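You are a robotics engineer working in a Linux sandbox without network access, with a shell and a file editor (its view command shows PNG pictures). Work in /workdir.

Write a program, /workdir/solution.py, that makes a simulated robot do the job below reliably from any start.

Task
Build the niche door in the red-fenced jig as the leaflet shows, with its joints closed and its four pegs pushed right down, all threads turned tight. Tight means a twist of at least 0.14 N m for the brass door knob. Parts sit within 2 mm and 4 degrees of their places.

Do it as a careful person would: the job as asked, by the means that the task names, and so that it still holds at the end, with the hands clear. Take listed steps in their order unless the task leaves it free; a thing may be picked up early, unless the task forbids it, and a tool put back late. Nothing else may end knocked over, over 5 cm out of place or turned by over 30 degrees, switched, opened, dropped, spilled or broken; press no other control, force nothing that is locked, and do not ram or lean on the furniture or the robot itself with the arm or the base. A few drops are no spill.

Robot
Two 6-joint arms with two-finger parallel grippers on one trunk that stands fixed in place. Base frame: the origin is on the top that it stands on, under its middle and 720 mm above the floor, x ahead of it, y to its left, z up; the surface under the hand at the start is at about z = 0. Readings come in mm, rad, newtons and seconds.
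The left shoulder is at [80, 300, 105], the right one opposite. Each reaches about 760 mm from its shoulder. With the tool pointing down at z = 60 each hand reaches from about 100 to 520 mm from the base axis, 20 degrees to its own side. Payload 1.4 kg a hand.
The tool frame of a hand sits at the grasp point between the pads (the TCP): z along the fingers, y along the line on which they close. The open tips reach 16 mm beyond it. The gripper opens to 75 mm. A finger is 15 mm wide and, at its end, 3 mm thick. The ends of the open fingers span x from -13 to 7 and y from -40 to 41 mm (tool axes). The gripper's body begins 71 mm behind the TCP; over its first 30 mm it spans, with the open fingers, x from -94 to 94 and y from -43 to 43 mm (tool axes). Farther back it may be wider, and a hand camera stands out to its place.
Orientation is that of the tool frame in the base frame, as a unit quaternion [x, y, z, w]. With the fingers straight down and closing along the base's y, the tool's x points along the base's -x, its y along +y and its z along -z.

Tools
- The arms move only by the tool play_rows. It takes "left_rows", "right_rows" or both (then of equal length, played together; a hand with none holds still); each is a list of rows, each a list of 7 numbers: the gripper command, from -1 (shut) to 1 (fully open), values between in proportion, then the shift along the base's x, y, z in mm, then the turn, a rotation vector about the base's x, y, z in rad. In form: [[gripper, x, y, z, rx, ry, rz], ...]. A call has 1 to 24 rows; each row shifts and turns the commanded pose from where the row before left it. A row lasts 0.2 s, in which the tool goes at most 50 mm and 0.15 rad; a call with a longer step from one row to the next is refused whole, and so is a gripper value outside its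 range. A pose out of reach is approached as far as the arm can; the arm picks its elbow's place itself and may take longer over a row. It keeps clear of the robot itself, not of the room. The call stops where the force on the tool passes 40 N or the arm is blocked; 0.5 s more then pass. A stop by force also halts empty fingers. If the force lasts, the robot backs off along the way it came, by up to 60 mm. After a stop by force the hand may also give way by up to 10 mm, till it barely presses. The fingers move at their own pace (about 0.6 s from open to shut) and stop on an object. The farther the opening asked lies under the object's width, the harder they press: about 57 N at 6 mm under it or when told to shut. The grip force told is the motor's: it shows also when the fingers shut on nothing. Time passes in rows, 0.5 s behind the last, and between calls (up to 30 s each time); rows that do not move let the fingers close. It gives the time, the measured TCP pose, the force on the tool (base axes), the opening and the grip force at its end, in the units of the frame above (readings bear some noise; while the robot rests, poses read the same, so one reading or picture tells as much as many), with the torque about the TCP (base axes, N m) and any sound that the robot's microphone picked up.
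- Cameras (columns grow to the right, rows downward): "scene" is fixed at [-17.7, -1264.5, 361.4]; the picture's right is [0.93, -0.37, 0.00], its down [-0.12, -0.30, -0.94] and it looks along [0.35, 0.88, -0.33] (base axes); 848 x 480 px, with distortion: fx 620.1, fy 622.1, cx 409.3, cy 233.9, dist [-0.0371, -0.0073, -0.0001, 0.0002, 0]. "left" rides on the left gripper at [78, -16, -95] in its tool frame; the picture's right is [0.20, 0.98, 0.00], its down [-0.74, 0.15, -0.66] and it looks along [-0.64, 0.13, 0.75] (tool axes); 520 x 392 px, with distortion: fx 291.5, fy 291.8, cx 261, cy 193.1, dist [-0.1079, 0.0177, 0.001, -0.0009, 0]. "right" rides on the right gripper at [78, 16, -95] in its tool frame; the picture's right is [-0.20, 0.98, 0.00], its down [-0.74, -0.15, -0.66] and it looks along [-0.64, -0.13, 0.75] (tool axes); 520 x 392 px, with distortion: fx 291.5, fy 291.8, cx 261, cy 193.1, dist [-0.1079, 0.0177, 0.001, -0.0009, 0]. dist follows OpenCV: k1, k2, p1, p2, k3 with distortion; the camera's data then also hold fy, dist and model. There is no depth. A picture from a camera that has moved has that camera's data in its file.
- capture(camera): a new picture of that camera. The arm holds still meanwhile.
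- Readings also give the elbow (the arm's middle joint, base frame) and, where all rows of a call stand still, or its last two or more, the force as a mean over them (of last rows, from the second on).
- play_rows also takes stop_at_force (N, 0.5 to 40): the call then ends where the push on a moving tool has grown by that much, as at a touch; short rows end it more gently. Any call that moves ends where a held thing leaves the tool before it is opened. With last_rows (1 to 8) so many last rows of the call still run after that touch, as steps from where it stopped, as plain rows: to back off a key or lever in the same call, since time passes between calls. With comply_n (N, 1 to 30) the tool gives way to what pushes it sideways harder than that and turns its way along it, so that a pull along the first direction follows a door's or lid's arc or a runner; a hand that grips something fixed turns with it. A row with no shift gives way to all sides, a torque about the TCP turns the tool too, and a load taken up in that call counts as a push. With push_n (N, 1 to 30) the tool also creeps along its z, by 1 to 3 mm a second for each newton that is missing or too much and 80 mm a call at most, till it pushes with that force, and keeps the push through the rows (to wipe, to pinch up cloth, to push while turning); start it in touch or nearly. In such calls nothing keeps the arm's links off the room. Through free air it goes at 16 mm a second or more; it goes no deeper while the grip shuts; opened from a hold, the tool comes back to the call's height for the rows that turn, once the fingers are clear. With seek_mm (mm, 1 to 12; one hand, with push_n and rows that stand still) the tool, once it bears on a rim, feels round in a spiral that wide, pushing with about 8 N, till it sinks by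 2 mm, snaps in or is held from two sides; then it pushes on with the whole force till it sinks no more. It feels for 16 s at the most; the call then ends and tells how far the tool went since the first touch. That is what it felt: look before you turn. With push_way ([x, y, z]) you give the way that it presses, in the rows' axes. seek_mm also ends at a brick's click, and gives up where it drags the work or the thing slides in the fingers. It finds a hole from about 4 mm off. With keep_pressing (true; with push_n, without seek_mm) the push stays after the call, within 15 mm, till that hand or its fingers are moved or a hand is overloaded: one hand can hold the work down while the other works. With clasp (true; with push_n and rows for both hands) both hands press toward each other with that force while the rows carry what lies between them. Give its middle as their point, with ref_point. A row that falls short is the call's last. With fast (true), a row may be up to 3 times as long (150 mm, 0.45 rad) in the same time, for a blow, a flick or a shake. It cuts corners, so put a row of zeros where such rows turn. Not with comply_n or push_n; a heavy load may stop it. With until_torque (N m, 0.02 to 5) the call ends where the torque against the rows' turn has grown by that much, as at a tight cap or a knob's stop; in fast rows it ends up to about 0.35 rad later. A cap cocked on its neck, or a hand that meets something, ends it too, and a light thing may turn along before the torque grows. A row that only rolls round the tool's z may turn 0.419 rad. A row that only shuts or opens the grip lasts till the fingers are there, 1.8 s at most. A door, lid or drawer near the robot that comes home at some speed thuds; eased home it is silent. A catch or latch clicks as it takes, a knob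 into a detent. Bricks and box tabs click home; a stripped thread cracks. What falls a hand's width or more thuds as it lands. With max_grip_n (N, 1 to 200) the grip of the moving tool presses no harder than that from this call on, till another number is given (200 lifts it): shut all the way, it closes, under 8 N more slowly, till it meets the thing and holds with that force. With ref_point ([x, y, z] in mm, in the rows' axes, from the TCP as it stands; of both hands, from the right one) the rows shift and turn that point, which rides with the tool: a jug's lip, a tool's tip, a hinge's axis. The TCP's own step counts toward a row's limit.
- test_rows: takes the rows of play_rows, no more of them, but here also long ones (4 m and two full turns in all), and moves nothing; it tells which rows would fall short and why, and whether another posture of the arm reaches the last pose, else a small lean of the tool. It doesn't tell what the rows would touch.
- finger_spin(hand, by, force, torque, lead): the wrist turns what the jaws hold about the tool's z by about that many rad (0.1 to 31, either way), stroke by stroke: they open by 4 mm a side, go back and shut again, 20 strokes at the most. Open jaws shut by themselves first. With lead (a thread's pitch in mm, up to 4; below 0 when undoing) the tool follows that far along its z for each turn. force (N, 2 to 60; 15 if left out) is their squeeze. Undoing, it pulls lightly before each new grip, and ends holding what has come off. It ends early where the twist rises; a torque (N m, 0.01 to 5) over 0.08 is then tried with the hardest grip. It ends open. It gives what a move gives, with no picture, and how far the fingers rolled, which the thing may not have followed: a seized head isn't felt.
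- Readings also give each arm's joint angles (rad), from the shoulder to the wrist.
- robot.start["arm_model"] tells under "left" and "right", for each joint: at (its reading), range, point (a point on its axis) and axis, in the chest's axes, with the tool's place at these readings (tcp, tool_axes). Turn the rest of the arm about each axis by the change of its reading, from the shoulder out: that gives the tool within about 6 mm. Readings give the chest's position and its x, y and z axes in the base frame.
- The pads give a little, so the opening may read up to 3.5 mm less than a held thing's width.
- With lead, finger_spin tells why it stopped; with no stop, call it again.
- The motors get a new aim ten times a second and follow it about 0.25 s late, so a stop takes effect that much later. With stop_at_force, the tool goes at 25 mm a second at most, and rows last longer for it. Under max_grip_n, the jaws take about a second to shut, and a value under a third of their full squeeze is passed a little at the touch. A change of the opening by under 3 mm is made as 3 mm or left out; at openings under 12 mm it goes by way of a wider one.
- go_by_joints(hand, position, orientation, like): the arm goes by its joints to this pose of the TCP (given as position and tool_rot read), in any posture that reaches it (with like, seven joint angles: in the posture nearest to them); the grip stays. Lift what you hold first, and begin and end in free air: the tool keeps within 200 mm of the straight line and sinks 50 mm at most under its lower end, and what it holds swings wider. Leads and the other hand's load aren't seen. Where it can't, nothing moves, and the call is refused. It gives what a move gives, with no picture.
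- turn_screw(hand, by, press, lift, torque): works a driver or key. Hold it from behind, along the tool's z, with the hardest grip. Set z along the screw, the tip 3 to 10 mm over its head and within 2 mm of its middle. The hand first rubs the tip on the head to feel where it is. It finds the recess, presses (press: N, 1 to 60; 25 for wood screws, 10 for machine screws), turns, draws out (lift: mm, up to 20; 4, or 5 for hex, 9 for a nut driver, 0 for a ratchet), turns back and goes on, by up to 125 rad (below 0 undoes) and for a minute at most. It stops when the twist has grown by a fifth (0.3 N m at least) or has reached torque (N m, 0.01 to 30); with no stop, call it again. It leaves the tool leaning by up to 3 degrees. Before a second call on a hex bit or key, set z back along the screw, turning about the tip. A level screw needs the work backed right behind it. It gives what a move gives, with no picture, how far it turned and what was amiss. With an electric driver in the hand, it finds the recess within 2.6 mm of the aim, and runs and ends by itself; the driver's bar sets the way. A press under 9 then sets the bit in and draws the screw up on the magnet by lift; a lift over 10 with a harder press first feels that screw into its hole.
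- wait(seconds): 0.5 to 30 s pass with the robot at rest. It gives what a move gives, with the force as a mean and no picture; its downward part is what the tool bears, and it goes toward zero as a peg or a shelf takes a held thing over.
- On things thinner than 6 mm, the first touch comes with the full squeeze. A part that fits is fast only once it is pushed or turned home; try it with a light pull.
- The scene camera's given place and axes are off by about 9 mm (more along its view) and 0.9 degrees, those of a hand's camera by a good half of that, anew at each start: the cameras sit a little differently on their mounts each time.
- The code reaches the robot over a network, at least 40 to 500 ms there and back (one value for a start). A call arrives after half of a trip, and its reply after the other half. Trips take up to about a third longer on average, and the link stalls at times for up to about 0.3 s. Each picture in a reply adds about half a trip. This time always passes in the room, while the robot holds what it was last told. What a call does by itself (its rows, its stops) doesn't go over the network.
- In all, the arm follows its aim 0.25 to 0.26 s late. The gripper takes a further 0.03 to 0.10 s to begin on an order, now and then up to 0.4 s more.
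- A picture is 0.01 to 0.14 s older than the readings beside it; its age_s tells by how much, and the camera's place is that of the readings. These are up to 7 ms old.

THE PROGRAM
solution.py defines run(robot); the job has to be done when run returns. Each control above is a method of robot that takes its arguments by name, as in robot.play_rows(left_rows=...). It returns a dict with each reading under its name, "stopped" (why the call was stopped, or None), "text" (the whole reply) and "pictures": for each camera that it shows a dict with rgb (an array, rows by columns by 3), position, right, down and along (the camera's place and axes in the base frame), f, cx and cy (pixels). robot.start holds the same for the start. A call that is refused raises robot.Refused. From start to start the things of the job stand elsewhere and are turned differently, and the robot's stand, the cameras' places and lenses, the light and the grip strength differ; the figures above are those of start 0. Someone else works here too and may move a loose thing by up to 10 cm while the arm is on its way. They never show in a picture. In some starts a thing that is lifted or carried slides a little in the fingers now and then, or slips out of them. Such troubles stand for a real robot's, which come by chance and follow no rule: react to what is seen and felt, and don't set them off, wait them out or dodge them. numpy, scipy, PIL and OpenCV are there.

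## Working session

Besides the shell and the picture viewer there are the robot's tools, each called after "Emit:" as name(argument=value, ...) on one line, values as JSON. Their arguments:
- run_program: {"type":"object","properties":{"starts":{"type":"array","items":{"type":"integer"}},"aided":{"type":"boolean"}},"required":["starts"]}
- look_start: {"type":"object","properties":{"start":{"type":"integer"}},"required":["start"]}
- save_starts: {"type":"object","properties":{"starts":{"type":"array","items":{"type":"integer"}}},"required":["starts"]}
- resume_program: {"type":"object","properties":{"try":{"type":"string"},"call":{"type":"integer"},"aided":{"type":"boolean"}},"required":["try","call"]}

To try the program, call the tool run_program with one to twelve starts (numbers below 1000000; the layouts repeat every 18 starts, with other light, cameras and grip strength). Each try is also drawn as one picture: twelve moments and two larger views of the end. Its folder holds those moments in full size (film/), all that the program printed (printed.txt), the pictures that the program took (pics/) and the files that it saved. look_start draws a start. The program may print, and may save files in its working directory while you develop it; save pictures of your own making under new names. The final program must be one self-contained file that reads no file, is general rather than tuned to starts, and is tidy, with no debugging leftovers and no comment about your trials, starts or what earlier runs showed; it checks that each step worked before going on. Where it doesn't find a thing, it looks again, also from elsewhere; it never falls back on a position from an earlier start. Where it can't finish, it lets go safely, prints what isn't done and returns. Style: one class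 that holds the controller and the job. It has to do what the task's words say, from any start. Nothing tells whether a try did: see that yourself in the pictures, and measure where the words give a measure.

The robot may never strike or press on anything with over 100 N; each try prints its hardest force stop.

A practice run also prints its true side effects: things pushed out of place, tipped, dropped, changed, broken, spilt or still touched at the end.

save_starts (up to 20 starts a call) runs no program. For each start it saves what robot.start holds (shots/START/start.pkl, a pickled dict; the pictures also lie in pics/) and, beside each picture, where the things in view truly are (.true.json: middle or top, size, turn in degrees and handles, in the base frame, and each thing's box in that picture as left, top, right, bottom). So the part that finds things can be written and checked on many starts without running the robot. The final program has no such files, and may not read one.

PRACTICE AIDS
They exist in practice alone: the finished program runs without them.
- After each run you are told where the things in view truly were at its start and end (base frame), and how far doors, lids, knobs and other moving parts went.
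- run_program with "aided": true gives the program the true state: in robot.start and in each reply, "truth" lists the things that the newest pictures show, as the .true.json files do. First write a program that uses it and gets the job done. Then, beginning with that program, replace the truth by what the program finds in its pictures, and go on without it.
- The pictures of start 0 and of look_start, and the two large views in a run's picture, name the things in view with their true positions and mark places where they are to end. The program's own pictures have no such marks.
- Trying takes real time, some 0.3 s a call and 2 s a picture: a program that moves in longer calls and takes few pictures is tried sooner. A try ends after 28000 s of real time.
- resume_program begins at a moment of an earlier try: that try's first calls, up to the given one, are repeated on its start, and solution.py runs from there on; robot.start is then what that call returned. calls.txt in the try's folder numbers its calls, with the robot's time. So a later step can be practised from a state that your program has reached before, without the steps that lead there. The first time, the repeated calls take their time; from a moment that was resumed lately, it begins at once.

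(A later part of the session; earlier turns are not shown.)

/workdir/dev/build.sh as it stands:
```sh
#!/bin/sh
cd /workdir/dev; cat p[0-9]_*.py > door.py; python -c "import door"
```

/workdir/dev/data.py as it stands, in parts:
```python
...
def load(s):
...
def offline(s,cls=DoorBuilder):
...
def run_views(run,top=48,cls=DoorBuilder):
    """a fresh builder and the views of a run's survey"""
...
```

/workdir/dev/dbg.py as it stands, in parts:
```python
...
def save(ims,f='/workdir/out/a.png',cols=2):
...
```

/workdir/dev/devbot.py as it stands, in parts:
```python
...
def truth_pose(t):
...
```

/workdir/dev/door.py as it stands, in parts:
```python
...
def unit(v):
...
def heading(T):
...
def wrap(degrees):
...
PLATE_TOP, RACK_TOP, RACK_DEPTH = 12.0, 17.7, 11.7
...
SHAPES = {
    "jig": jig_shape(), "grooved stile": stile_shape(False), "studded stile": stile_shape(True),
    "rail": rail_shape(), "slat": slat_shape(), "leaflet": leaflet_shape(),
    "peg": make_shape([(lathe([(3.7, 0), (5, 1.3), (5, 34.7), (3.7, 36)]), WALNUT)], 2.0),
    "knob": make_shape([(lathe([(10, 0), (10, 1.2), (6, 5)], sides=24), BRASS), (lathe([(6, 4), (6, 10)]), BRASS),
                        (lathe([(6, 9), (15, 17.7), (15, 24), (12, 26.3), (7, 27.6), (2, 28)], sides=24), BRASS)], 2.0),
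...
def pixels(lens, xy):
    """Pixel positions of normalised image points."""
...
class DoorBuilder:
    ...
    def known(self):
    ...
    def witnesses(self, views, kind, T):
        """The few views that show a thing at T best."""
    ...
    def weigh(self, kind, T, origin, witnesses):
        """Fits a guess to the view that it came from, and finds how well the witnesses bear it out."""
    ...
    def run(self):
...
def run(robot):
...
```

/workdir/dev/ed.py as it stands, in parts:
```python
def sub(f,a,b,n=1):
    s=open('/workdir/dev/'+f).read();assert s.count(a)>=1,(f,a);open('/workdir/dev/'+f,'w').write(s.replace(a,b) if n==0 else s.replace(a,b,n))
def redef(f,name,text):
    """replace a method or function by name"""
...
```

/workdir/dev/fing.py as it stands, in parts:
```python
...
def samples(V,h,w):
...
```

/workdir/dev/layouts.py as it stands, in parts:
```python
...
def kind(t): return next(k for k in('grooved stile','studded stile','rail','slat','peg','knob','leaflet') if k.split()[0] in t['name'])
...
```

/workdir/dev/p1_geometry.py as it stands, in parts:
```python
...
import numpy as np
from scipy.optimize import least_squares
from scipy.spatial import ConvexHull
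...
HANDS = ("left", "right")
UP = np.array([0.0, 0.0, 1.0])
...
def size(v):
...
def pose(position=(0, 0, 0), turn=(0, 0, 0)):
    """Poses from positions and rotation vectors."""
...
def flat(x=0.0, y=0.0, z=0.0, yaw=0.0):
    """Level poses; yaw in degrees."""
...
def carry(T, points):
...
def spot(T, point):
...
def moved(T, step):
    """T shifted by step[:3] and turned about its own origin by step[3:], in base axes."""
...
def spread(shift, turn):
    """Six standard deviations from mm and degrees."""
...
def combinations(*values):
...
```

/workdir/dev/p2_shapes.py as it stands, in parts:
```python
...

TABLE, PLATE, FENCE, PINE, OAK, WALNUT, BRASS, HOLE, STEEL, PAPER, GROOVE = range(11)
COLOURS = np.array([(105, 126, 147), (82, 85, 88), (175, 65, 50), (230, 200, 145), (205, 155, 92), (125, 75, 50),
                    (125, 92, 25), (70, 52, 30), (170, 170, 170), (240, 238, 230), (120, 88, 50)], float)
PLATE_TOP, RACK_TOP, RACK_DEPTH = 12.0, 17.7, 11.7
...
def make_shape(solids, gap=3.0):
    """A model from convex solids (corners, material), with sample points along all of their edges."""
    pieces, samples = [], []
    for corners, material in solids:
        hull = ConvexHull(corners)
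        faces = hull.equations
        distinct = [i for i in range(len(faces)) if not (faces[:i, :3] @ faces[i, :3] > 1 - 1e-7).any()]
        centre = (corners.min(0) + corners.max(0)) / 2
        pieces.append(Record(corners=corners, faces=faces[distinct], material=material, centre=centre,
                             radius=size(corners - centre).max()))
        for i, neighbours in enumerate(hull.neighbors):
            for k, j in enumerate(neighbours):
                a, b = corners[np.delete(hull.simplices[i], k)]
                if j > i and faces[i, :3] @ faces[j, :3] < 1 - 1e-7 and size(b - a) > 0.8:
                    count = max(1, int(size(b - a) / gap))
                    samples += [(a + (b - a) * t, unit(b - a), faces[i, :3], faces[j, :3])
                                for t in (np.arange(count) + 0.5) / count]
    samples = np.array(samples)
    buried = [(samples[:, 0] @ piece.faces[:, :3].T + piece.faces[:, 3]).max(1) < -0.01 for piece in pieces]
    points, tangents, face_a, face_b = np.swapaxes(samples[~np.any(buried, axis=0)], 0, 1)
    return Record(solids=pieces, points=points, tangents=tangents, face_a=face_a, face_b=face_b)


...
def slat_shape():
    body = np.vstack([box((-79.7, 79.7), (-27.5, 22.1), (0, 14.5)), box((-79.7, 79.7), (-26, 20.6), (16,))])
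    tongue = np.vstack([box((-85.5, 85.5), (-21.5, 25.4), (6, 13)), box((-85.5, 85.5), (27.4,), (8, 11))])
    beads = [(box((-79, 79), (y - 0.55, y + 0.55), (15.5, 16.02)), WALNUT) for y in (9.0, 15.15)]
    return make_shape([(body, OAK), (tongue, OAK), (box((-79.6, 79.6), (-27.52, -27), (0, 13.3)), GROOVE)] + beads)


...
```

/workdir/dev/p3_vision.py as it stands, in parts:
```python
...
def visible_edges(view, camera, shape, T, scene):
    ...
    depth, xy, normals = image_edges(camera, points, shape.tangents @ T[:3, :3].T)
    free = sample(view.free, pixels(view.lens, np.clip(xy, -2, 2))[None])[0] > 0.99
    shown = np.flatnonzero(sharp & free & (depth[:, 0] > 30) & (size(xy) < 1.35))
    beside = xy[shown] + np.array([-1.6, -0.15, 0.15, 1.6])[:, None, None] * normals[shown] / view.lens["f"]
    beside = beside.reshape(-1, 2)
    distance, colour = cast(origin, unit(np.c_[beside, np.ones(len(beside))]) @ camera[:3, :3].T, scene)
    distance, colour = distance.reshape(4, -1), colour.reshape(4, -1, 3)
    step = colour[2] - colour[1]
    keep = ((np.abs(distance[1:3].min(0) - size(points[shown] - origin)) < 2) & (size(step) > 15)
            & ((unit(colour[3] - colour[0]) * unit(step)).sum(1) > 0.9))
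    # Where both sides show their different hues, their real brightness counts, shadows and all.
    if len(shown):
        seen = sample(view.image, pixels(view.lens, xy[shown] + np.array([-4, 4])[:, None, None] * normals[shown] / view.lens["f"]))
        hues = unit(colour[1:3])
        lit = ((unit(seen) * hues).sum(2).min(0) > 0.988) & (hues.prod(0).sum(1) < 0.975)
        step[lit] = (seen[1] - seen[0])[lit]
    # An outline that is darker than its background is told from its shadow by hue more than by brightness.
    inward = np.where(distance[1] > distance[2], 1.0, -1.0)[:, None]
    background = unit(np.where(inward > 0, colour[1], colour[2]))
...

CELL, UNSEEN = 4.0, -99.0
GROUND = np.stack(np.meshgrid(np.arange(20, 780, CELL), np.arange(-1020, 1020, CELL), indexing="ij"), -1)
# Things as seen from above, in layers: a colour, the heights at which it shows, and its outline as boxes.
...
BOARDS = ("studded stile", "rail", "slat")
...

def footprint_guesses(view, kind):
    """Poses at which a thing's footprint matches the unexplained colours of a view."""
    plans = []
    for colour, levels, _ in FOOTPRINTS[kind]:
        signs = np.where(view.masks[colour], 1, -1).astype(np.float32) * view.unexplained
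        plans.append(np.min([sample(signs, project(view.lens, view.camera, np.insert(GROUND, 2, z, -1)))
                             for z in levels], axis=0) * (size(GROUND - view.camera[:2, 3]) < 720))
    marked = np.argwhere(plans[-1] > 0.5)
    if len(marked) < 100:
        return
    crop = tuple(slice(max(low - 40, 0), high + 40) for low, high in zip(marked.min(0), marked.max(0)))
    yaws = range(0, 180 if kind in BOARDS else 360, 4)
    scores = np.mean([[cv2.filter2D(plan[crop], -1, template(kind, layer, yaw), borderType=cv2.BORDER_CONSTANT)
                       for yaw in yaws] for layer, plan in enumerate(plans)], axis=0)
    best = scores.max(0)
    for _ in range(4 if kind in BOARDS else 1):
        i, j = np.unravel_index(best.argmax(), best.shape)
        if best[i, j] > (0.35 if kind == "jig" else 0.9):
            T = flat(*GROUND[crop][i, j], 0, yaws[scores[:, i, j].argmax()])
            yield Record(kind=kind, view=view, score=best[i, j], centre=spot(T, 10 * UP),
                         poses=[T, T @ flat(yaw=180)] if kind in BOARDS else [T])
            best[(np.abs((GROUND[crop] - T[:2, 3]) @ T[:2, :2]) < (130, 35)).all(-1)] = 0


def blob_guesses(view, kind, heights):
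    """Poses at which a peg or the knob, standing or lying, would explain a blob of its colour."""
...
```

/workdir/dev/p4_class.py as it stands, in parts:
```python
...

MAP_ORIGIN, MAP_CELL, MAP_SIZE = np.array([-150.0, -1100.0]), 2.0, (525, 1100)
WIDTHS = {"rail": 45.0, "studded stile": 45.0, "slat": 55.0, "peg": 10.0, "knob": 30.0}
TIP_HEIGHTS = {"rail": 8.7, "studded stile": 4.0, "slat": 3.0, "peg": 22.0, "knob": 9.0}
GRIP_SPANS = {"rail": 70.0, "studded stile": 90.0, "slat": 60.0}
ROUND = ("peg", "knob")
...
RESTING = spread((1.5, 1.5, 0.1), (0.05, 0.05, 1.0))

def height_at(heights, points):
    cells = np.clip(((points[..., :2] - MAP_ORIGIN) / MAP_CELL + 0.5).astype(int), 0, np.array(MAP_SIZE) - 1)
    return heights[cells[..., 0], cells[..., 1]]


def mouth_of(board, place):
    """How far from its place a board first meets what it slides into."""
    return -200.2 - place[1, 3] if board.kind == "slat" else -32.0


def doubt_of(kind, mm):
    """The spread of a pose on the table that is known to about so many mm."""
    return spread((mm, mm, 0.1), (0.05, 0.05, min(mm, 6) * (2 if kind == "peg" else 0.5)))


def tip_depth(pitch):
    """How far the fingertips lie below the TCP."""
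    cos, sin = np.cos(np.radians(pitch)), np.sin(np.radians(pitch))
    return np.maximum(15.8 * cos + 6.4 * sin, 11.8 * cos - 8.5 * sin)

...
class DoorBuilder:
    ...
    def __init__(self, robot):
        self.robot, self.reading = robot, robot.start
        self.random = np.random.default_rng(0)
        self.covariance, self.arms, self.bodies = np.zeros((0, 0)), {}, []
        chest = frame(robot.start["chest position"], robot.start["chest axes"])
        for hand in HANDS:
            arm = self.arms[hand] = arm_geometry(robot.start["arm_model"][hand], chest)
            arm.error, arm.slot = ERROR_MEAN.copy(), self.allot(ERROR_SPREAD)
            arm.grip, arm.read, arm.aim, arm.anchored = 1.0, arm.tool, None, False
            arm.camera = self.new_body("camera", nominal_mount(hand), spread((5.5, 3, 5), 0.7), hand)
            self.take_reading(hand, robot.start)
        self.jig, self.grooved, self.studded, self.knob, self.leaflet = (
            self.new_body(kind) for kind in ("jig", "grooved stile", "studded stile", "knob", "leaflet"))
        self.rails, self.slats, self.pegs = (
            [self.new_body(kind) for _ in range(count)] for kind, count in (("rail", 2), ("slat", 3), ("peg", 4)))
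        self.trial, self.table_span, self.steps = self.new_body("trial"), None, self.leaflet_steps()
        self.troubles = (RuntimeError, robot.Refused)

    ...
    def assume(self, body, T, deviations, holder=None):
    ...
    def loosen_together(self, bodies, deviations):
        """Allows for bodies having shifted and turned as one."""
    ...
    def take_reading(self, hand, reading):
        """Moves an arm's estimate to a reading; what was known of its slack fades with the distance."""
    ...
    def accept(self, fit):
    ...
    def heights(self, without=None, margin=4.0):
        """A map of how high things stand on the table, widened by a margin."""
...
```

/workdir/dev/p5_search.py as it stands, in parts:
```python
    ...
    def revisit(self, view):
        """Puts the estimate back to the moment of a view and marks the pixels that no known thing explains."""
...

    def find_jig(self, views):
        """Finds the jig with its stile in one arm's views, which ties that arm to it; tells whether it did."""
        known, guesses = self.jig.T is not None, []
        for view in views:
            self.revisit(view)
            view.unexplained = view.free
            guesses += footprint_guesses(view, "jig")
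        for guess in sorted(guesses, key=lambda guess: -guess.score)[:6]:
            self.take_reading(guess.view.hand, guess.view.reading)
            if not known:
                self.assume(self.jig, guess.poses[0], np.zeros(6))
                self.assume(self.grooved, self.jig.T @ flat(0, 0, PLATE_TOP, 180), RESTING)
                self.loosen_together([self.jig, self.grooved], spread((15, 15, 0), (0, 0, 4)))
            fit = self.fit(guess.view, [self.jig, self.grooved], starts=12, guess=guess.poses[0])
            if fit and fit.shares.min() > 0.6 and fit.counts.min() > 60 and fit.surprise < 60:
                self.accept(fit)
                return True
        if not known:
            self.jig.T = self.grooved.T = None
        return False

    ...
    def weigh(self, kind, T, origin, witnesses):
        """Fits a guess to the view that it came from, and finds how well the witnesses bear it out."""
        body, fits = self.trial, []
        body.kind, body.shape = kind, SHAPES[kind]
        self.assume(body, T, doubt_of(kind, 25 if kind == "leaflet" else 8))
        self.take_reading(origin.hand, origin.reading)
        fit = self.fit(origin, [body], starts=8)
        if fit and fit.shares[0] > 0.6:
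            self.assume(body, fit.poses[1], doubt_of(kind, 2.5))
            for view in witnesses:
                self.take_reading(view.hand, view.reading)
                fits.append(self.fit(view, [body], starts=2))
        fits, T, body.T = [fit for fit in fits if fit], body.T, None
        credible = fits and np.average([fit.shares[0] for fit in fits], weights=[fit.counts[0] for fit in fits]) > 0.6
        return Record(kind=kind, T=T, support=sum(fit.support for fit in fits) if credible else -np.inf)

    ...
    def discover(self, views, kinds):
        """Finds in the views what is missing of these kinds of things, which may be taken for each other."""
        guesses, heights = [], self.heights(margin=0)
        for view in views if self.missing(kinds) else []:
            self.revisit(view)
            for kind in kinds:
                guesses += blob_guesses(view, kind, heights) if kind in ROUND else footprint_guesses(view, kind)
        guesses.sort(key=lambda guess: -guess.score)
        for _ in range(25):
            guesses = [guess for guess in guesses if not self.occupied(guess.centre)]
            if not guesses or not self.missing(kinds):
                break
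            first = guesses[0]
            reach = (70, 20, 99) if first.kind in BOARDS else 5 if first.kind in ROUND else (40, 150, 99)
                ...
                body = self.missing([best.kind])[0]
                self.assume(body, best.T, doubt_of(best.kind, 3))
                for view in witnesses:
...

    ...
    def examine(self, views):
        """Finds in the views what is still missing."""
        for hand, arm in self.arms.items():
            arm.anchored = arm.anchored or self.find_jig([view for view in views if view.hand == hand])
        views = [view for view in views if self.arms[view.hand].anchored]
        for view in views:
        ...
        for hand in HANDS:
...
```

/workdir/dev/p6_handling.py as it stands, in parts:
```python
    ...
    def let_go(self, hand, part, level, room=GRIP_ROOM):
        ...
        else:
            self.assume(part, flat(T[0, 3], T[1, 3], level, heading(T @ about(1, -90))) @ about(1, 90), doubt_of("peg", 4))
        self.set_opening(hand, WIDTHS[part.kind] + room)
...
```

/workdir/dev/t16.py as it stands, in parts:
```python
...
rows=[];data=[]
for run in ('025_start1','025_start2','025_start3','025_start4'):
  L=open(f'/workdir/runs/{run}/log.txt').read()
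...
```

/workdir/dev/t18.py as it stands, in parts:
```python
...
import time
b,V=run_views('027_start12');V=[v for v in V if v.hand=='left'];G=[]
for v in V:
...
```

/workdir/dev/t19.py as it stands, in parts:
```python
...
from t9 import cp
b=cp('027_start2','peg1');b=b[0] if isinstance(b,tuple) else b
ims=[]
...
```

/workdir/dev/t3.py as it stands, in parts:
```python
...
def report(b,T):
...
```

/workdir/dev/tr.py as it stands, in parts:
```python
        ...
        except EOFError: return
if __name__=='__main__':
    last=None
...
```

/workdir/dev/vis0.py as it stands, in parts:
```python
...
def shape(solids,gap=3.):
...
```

View /workdir/out/a.png

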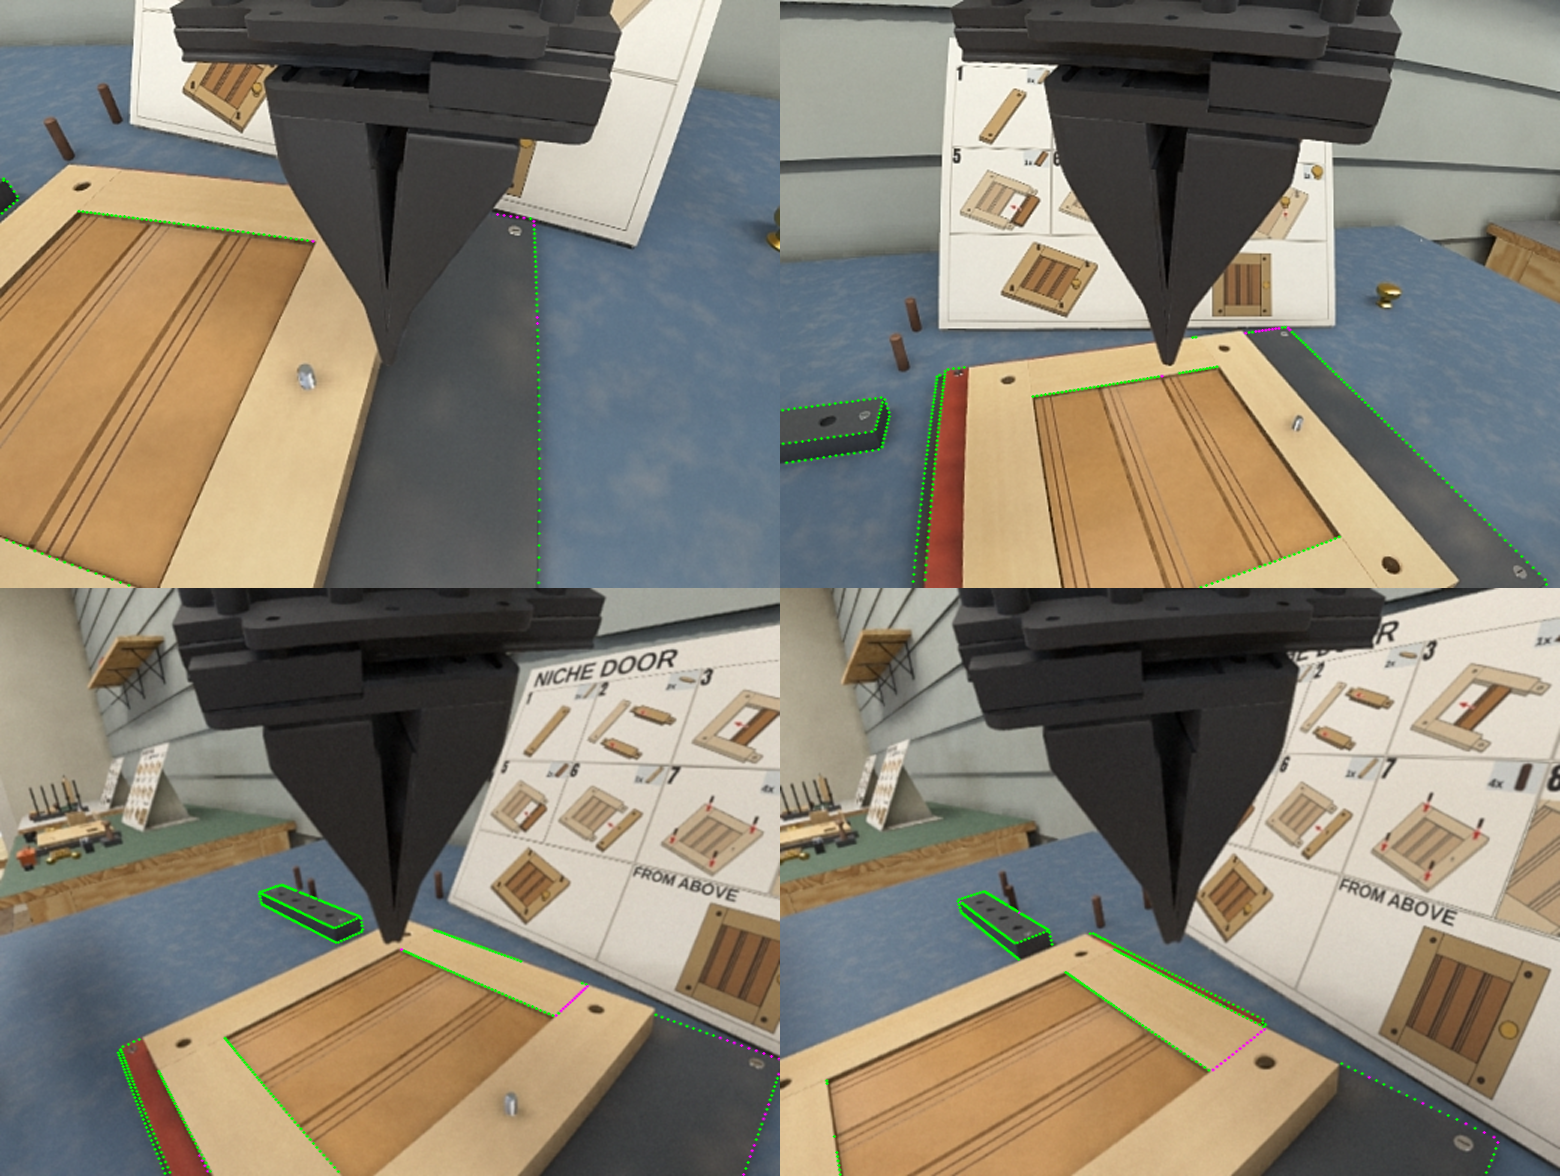

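```bash
cd /workdir/dev; cat ed.py; cat > /tmp/e1.py <<'E'
import sys;sys.path.insert(0,'/workdir/dev')
from ed import *
redef('p5_search.py','find_jig','''    def fit_jig(self, view, guess=None):
        """The fit of the jig with its stile to a view, or None if there is no fair one."""
        self.take_reading(view.hand, view.reading)
        if not any(arm.anchored for arm in self.arms.values()):
            self.assume(self.jig, guess, np.zeros(6))
            self.assume(self.grooved, guess @ flat(0, 0, PLATE_TOP, 180), RESTING)
            self.loosen_together([self.jig, self.grooved], spread((15, 15, 0), (0, 0, 4)))
        fit = self.fit(view, [self.jig, self.grooved], 3, guess)
        return fit if fit and fit.shares.min() > 0.6 and fit.counts.min() > 60 and fit.surprise < 60 else None

    def anchor(self, arm, views):
        """Ties an arm to the jig by the three views that fit best, each in its turn, as clutter misleads some."""
        guesses = []
        for view in views:
            self.revisit(view)
            view.unexplained = view.free
            guesses += footprint_guesses(view, "jig", np.zeros(MAP_SIZE))
        options = [(guess.view, guess.poses[0]) for guess in sorted(guesses, key=lambda guess: -guess.score)[:7]]
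        while options and arm.anchored < 3:
            supports = [fit.support if (fit := self.fit_jig(*option)) else 0 for option in options]
            fit = self.fit_jig(*options.pop(np.argmax(supports)))
            if not fit or fit.support < 0:
                break
            self.accept(fit)
            arm.anchored, options = arm.anchored + 1, [(view, None) for view, _ in options]
        if not any(arm.anchored for arm in self.arms.values()):
            self.jig.T = self.grooved.T = None
''')
sub('p5_search.py','''            arm.anchored = arm.anchored or self.find_jig([view for view in views if view.hand == hand])
''','''            if not arm.anchored:
                self.anchor(arm, [view for view in views if view.hand == hand])
''')
sub('p4_class.py','arm.anchored = 1.0, arm.tool, None, False','arm.anchored = 1.0, arm.tool, None, 0')
sub('p5_search.py','''guesses += blob_guesses(view, kind, heights) if kind in ROUND else footprint_guesses(view, kind)''',
 '''guesses += (blob_guesses if kind in ROUND else footprint_guesses)(view, kind, heights)''')
sub('p3_vision.py','''def footprint_guesses(view, kind):
    """Poses at which a thing's footprint matches the unexplained colours of a view."""
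    plans = []
''','''def height_at(heights, points):
    cells = np.clip(((points[..., :2] - MAP_ORIGIN) / MAP_CELL + 0.5).astype(int), 0, np.array(MAP_SIZE) - 1)
    return heights[cells[..., 0], cells[..., 1]]


def resting_poses(kind, T, heights):
    """A board at T: level on the table or the plate, and also propped on whatever else lies under it."""
    corners = SHAPES[kind].solids[0].corners
    under = np.stack(combinations(*np.linspace(corners.min(0) + 4, corners.max(0) - 4, 25).T[:2]), 1)
    levels = height_at(heights, carry(T, np.insert(under, 2, 0, 1)))
    slope_x, slope_y, level = linprog([0, 0, 1], -np.insert(under, 2, 1, 1), -levels, bounds=(None, None)).x
    poses = [moved(T, PLATE_TOP * (np.median(levels) >= PLATE_TOP) * UP)]
    return poses + [T @ pose(level * UP, np.arctan([slope_y, -slope_x, 0]))] * int(abs(level - poses[0][2, 3]) > 1)


def footprint_guesses(view, kind, heights):
    """Poses at which a thing's footprint matches the unexplained colours of a view."""
    plans, ground = [], np.minimum(height_at(heights, GROUND), PLATE_TOP * (kind in BOARDS))
''')
sub('p3_vision.py','np.insert(GROUND, 2, z, -1)))','np.dstack([GROUND, ground + z])))')
sub('p3_vision.py','''            yield Record(kind=kind, view=view, score=best[i, j], centre=spot(T, 10 * UP),
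                         poses=[T, T @ flat(yaw=180)] if kind in BOARDS else [T])
''','''            poses = [P @ flat(yaw=yaw) for P in resting_poses(kind, T, heights) for yaw in (0, 180)] if kind in BOARDS else [T]
            yield Record(kind=kind, view=view, score=best[i, j], centre=spot(poses[-1], 10 * UP), poses=poses)
''')
sub('p3_vision.py','CELL, UNSEEN = 4.0, -99.0\n','MAP_ORIGIN, MAP_CELL, MAP_SIZE = np.array([-150.0, -1100.0]), 2.0, (525, 1100)\nCELL, UNSEEN = 4.0, -99.0\n')
sub('p4_class.py','MAP_ORIGIN, MAP_CELL, MAP_SIZE = np.array([-150.0, -1100.0]), 2.0, (525, 1100)\n','')
sub('p4_class.py','''def height_at(heights, points):
    cells = np.clip(((points[..., :2] - MAP_ORIGIN) / MAP_CELL + 0.5).astype(int), 0, np.array(MAP_SIZE) - 1)
    return heights[cells[..., 0], cells[..., 1]]


''','')
sub('p4_class.py','''def doubt_of(kind, mm):
    """The spread of a pose on the table that is known to about so many mm."""
    return spread((mm, mm, 0.1), (0.05, 0.05, min(mm, 6) * (2 if kind == "peg" else 0.5)))
''','''def doubt_of(kind, T, mm):
    """The spread of a resting pose T that is known to about so many mm; a board may be propped on something."""
    propped = kind in BOARDS and min(abs(T[2, 3]), abs(T[2, 3] - PLATE_TOP)) + 100 * size(T[2, :2]) > 1.5
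    tilt = 1.5 if propped else 0.05
    return spread((mm, mm, 2 * tilt), (tilt, tilt, min(mm, 6) * (2 if kind == "peg" else 0.5)))
''')
sub('p5_search.py','doubt_of(kind, 25 if','doubt_of(kind, T, 25 if')
sub('p5_search.py','doubt_of(kind, 2.5)','doubt_of(kind, T, 2.5)')
sub('p5_search.py','doubt_of(best.kind, 3)','doubt_of(best.kind, best.T, 3)')
sub('p6_handling.py','doubt_of("peg", 4)','doubt_of("peg", T, 4)')
sub('p1_geometry.py','import least_squares','import least_squares, linprog')
E
python /tmp/e1.py; ./build.sh
cat > t20.py <<'E'
"""survey quality over saved runs"""
from data import *
import time,multiprocessing as mp
from t3 import report
from tr import truths
def job(run):
    t0=time.time()
    if isinstance(run,int):
        b,V,T=offline(run);V=[v for i,v in enumerate(V) if i%17<11]
    else:
        b,V=run_views(run);V=V[:22];s=run.split('start')[-1];T=load(int(s)%18+18)[2]
    b.examine(V);t=time.time()-t0;Q={h:[] for h in HANDS}
    for v in V:
        b.take_reading(v.hand,v.reading);f=b.fit(v,[b.jig]) if b.jig.T is not None else None
        if f and f.counts[0]>100: Q[v.hand].append((f.support,f.counts[0]))
    print(run,[round(float(np.sum(q,0)[0]/np.sum(q,0)[1]),2) if q else None for q in Q.values()],report(b,T),'%.0fs'%t,flush=True)
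if __name__=='__main__':
    S=[int(a) if a.isdigit() else a for a in sys.argv[1:]] or ['027_start12','027_start1','027_start2','027_start17','025_start3','025_start4']+list(range(18,36))
    mp.Pool(2).map(job,S,1)
E
export OMP_NUM_THREADS=1 OPENBLAS_NUM_THREADS=1; timeout 570 python t20.py
```

```text
def sub(f,a,b,n=1):
    s=open('/workdir/dev/'+f).read();assert s.count(a)>=1,(f,a);open('/workdir/dev/'+f,'w').write(s.replace(a,b) if n==0 else s.replace(a,b,n))
def redef(f,name,text):
    """replace a method or function by name"""
    import re
    s=open('/workdir/dev/'+f).read();m=re.search(r'^( *)def '+name+r'\(',s,re.M);assert m,(f,name)
    e=re.search(r'\n\n+(?='+m.group(1)+r'\S)' if m.group(1) else r'\n\n\n',s[m.end():]);end=m.end()+e.start() if e else len(s.rstrip('\n'))
    open('/workdir/dev/'+f,'w').write(s[:m.start()]+text.strip('\n')+s[end:])
027_start1 [0.48, 0.75] 1.6 [3, 3] [] 53s
027_start12 [0.48, 0.48] 3.0 [3, 3] [] 53s
027_start2 [0.69, 0.6] 1.7 [3, 3] ['slat 8 180', 'slat 1 -180'] 54s
027_start17 [0.46, 0.71] 1.5 [3, 3] [] 68s
025_start3 [0.55, 0.71] 1.7 [3, 3] ['slat 7 180'] 62s
025_start4 [0.7, 0.7] 1.6 [3, 3] [] 53s
18 [0.52, 0.62] 2.1 [3, 3] ['slat 2 -179'] 60s
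19 [0.58, 0.76] 1.3 [3, 3] [] 56s
20 [0.57, 0.52] 1.8 [3, 3] ['slat 1 -180'] 53s
21 [0.54, 0.7] 1.4 [3, 3] ['slat 7 180'] 60s
22 [0.73, 0.74] 2.0 [3, 3] [] 49s
23 [0.41, 0.61] 2.0 [3, 3] [] 59s
24 [0.64, 0.74] 1.5 [3, 3] [] 53s
25 [0.55, 0.63] 3.7 [3, 3] ['slat 1 -180'] 48s
26 [0.66, 0.76] 2.0 [3, 3] [] 51s
27 [0.7, 0.55] 4.5 [3, 3] [] 56s
28 [0.36, 0.48] 2.1 [3, 3] [] 49s
29 [0.65, 0.58] 3.2 [3, 0] ['no slat'] 50s
30 [0.47, 0.45] 3.1 [3, 3] [] 51s
31 [0.42, 0.59] 1.6 [3, 3] ['slat 3 180'] 53s
```

```bash
cd /workdir/dev; export OMP_NUM_THREADS=1 OPENBLAS_NUM_THREADS=1
cat > t21.py <<'E'
"""cache the state after the survey for orientation tests"""
from data import *
import time,multiprocessing as mp,cProfile,pstats
def job(s):
    b,V,T=offline(s);V=[v for i,v in enumerate(V) if i%17<11]
    if s==18:
        p=cProfile.Profile();p.runcall(b.examine,V);pstats.Stats(p).sort_stats('cumtime').print_stats(14)
    else: b.examine(V)
    pickle.dump({k:v for k,v in b.__dict__.items() if k not in('robot','steps','troubles')},open(f'/tmp/state{s}.pkl','wb'))
if __name__=='__main__': mp.Pool(2).map(job,range(18,36),1)
E
timeout 570 python t21.py | cut -c1-150 | grep -v '^$'; ls /tmp/state*
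```

```text
         16852268 function calls (16851375 primitive calls) in 65.246 seconds
   Ordered by: cumulative time
   List reduced from 362 to 14 due to restriction <14>
   ncalls  tottime  percall  cumtime  percall filename:lineno(function)
      302    0.070    0.000   45.117    0.149 /workdir/dev/door.py:763(fit)
      687    1.420    0.002   43.364    0.063 /workdir/dev/door.py:463(fit_edges)
 1562/965    0.001    0.000   26.740    0.028 {built-in method builtins.max}
       77    0.001    0.000   26.739    0.347 /workdir/dev/door.py:1040(<genexpr>)
       64    0.004    0.000   26.738    0.418 /workdir/dev/door.py:998(weigh)
     7905    2.064    0.000   26.732    0.003 /workdir/dev/door.py:400(visible_edges)
     7905   10.021    0.001   18.733    0.002 /workdir/dev/door.py:370(cast)
       69    0.006    0.000   15.976    0.232 /workdir/dev/door.py:814(study)
     6840   13.284    0.002   13.284    0.002 {filter2D}
   457933    9.603    0.000    9.603    0.000 {method 'reduce' of 'numpy.ufunc' objects}
        2    0.001    0.001    8.653    4.326 /workdir/dev/door.py:973(anchor)
   136/70    0.160    0.001    8.558    0.122 /workdir/dev/door.py:574(footprint_guesses)
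     4897    2.728    0.001    7.073    0.001 /workdir/dev/door.py:431(match_edges)
    19588    1.312    0.000    6.546    0.000 /workdir/dev/door.py:450(linearise)
/tmp/state18.pkl
/tmp/state19.pkl
/tmp/state20.pkl
/tmp/state21.pkl
/tmp/state22.pkl
/tmp/state23.pkl
/tmp/state24.pkl
/tmp/state25.pkl
/tmp/state26.pkl
/tmp/state27.pkl
/tmp/state28.pkl
/tmp/state29.pkl
/tmp/state30.pkl
/tmp/state31.pkl
/tmp/state32.pkl
/tmp/state33.pkl
/tmp/state34.pkl
/tmp/state35.pkl
```

```bash
cd /workdir/dev; export OMP_NUM_THREADS=1 OPENBLAS_NUM_THREADS=1
cat > t22.py <<'E'
"""orientation margins of boards in the survey"""
from data import *
import multiprocessing as mp
KIND=os.environ.get('K','slat')
def setup(s):
    b,V,T=offline(s);V=[v for i,v in enumerate(V) if i%17<11];b.__dict__.update(pickle.load(open(f'/tmp/state{s}.pkl','rb')))
    for p in b.bodies:
        if p.kind in SHAPES: p.shape=SHAPES[p.kind]
    V=[v for v in V if b.arms[v.hand].anchored]
    for v in V: b.revisit(v)
    A=truth_pose([t for t in T if 'grooved' in t['name']][0])@flat(0,0,-12)@inv(b.jig.T)
    for p in b.known():
        if p.kind==KIND:
            P=A@p.T;t=min((t for t in T if kind(t)==KIND),key=lambda t:size(np.array(t['centre'][:2])-P[:2,3]))
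            right=p.T if abs(wrap(heading(P)-heading(truth_pose(t))))<90 else p.T@flat(yaw=180)
            keep=p.T;p.T=None;yield b,V,right;p.T=keep
def job(s):
    o=[]
    for b,V,R in setup(s):
        W=b.witnesses(V,KIND,R);a,c=(b.weigh(KIND,X,W[0],W).support for X in(R,R@flat(yaw=180)));o.append('%4.0f(%4.0f)'%(a-c,a))
    print(s,*o,flush=True)
if __name__=='__main__':
    if len(sys.argv)<2: mp.Pool(2).map(job,range(18,36),1)
    else:
        ims=[]
        for a in sys.argv[1:]:
            s,k=map(int,a.split('.'))
            for i,(b,V,R) in enumerate(setup(s)):
                if i!=k: continue
                for v in b.witnesses(V,KIND,R)[:2]:
                  for X in(R,R@flat(yaw=180)):
                    b.trial.kind,b.trial.shape=KIND,SHAPES[KIND];b.assume(b.trial,X,doubt_of(KIND,X,4));b.take_reading(v.hand,v.reading);f=b.fit(v,[b.trial],3);b.trial.T=None
                    uv=pixels(v.lens,f.xy);c=(uv.min(0)+uv.max(0))/2;h=max((uv.max(0)-uv.min(0)).max()/2+8,30);S=190/h
                    M=np.array([[-S,0,190+S*c[0]],[0,-S,190+S*c[1]]]);im=cv2.warpAffine(v.lens['rgb'],M,(380,380),flags=cv2.INTER_CUBIC)
                    for q,g in zip(uv@M[:,:2].T+M[:,2],f.good): cv2.circle(im,(int(q[0]*8),int(q[1]*8)),6,(0,255,0) if g else(255,0,255),-1,cv2.LINE_AA,3)
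                    cv2.putText(im,'%s %.0f/%d'%(a,f.support,f.counts[0]),(4,20),0,.6,(255,255,0),2);ims.append(im)
        save(ims,cols=4)
E
time python t22.py | sort
```

```text
18  inf( 114)  inf( 290) -inf(-inf)
19  inf( 573)  inf( 235)  324( 472)
20   56( 175)  -46( 149)  inf( 213)
21  322( 423)  -98( 124)  453( 587)
22  314( 455)  inf( 514)  314( 443)
23   87(  95)  inf( 217)  inf( 167)
24  inf( 252)  517( 838)  341( 540)
25  inf( 148)  inf( 477) -inf(-inf)
26  524( 728)  252( 395)  216( 379)
27   93( 221)  inf( 280)  inf( 150)
28  inf( 725)  300( 433)  187( 370)
29  nan(-inf)  inf( 286)
30  nan(-inf)  inf( 165)  123( 259)
31 -inf(-inf)  118( 344)  201( 378)
32  264( 348)  493( 887)  inf( 197)
33   29( 456)  436( 536)  186( 338)
34  369( 451)  401( 636)    8( 112)
35  379( 552)  222( 436)  inf( 194)
real	0m29.448s
user	0m55.480s
sys	0m0.878s
```

```bash
cd /workdir/dev; export OMP_NUM_THREADS=1 OPENBLAS_NUM_THREADS=1; python t22.py 18.2 20.1 21.1 25.2
```

```text
(no output)
```

View /workdir/out/a.png

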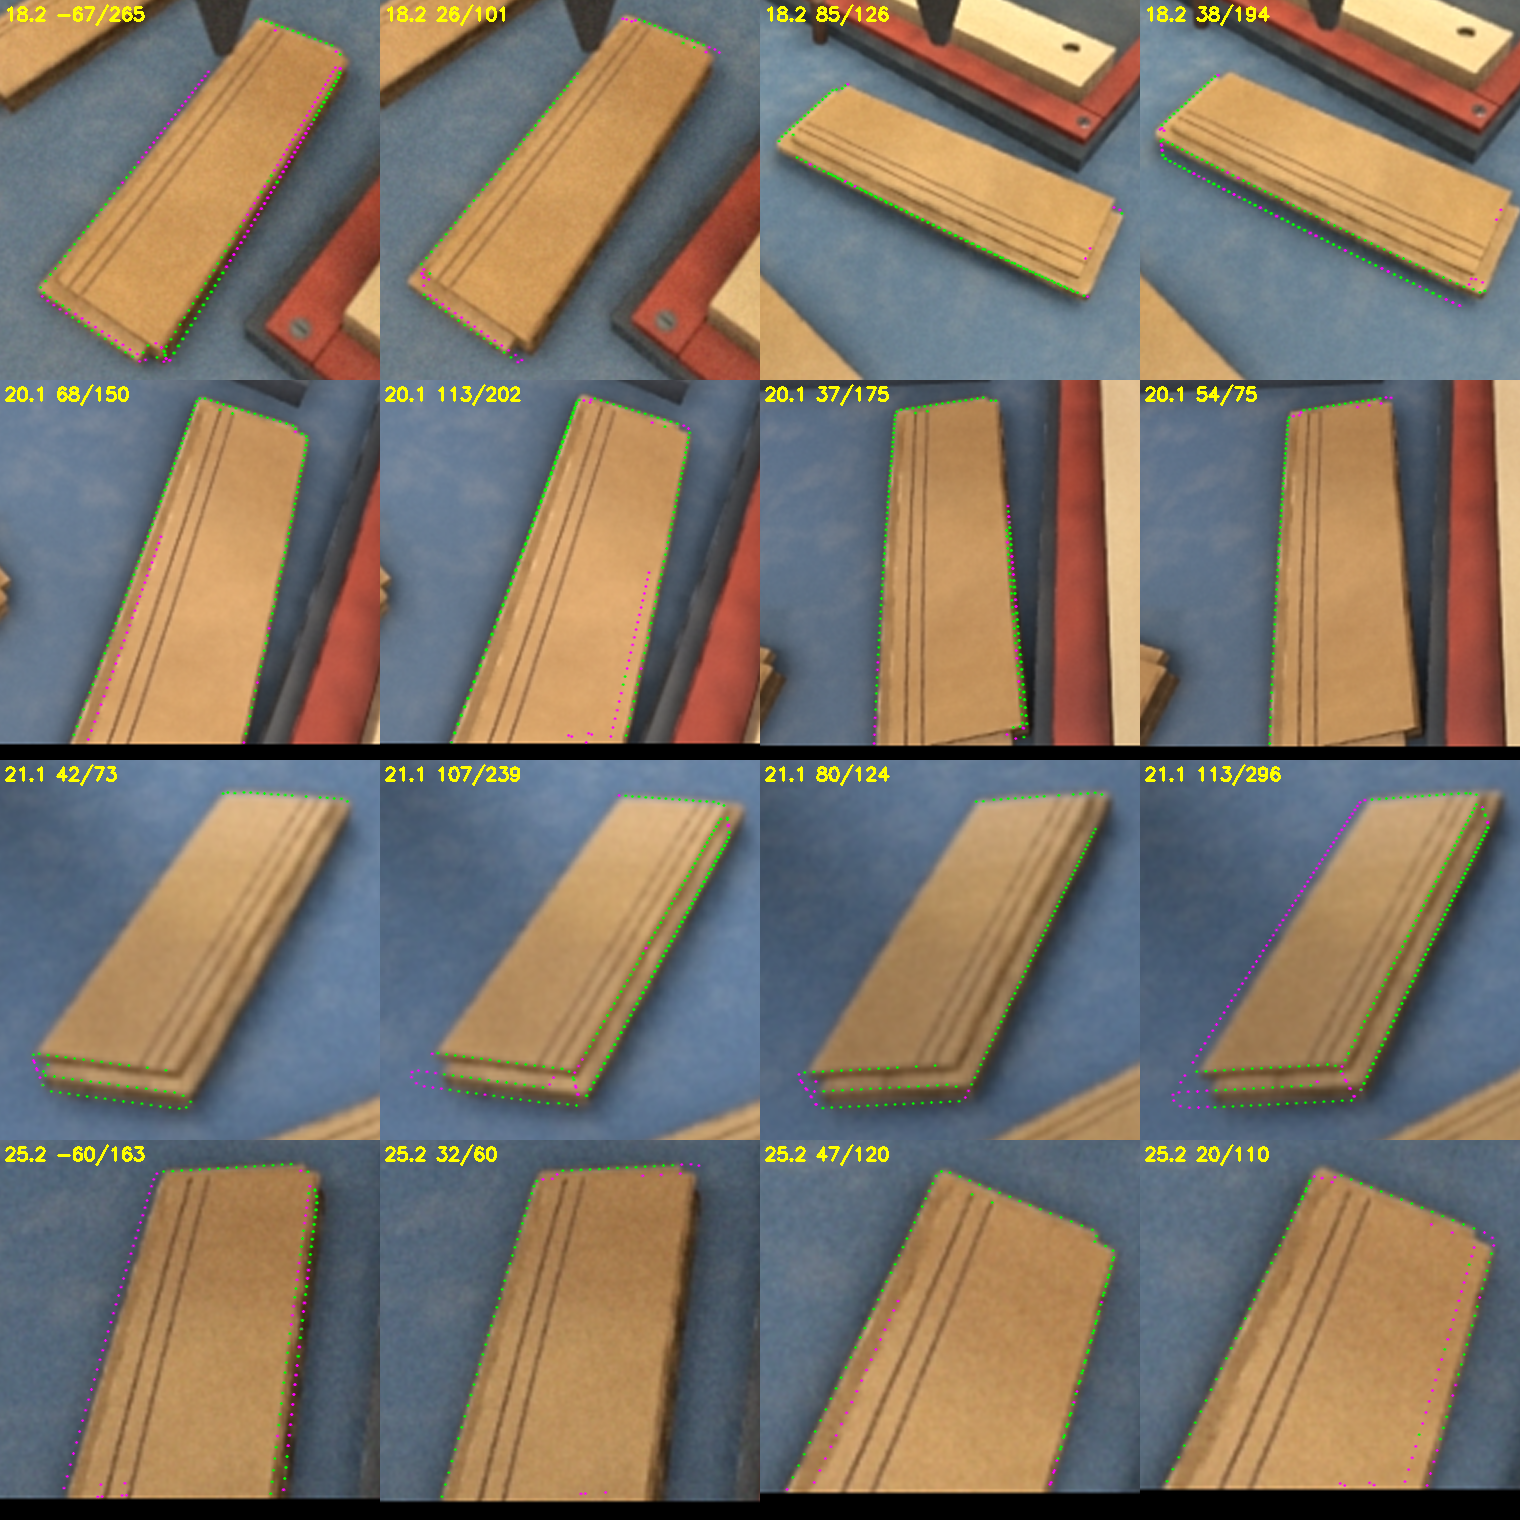

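```bash
cd /workdir/dev; export OMP_NUM_THREADS=1 OPENBLAS_NUM_THREADS=1
cat > /tmp/e2.py <<'E'
import sys;sys.path.insert(0,'/workdir/dev')
from ed import *
sub('p2_shapes.py','HOLE, STEEL, PAPER, GROOVE = range(11)','HOLE, STEEL, PAPER, GROOVE, BEAD = range(12)')
sub('p2_shapes.py','''(240, 238, 230), (120, 88, 50)], float)''','''(240, 238, 230), (120, 88, 50),
                    (170, 122, 72)], float)''')
sub('p2_shapes.py','(15.5, 16.02)), WALNUT)','(15.5, 16.02)), BEAD)')
sub('p2_shapes.py','faces[i, :3], faces[j, :3])\n','faces[i, :3], faces[j, :3], [material] * 3)\n')
sub('p2_shapes.py','''    points, tangents, face_a, face_b = np.swapaxes(samples[~np.any(buried, axis=0)], 0, 1)
    return Record(solids=pieces, points=points, tangents=tangents, face_a=face_a, face_b=face_b)''',
'''    points, tangents, face_a, face_b, materials = np.swapaxes(samples[~np.any(buried, axis=0)], 0, 1)
    return Record(solids=pieces, points=points, tangents=tangents, face_a=face_a, face_b=face_b,
                  thin=materials[:, 0] == BEAD)''')
sub('p3_vision.py','''    keep = ((np.abs(distance[1:3].min(0) - size(points[shown] - origin)) < 2) & (size(step) > 15)
            & ((unit(colour[3] - colour[0]) * unit(step)).sum(1) > 0.9))
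''','''    keep = (unit(colour[3] - colour[0]) * unit(step)).sum(1) > 0.9
    keep |= shape.thin[shown] & (depth[shown, 0] < 450)
    keep &= (np.abs(distance[1:3].min(0) - size(points[shown] - origin)) < 2) & (size(step) > 15)
''')
E
python /tmp/e2.py; ./build.sh; python t22.py | sort;  python t22.py 18.2 20.1 21.1 25.2
```

```text
18  inf(  85)  inf( 544)  inf( 163)
19  inf( 856)  inf( 482)  inf( 868)
20  inf( 242)  inf( 432)  338( 441)
21  inf( 681)  inf(  51)  inf( 735)
22  inf( 745)  675( 797)  inf( 646)
23  nan(-inf)  inf( 286)  303( 235)
24  inf( 307)  inf( 803)  inf( 670)
25  inf( 200)  inf( 586)  inf( 332)
26  inf( 550)  inf( 406)  inf( 434)
27  inf( 149)  inf( 580)  inf( 374)
28 1075( 950)  587( 651)  inf( 652)
29  inf( 242)  inf( 581)
30  inf( 544)  inf(  89)  197( 309)
31  inf( 395)  inf( 243)  inf( 423)
32  inf( 507)  inf( 750)  inf( 166)
33  inf( 614)  697( 738)  inf( 439)
34  inf( 453)  inf( 362)  inf( 239)
35  inf( 745)  inf( 528)  inf( 337)
```

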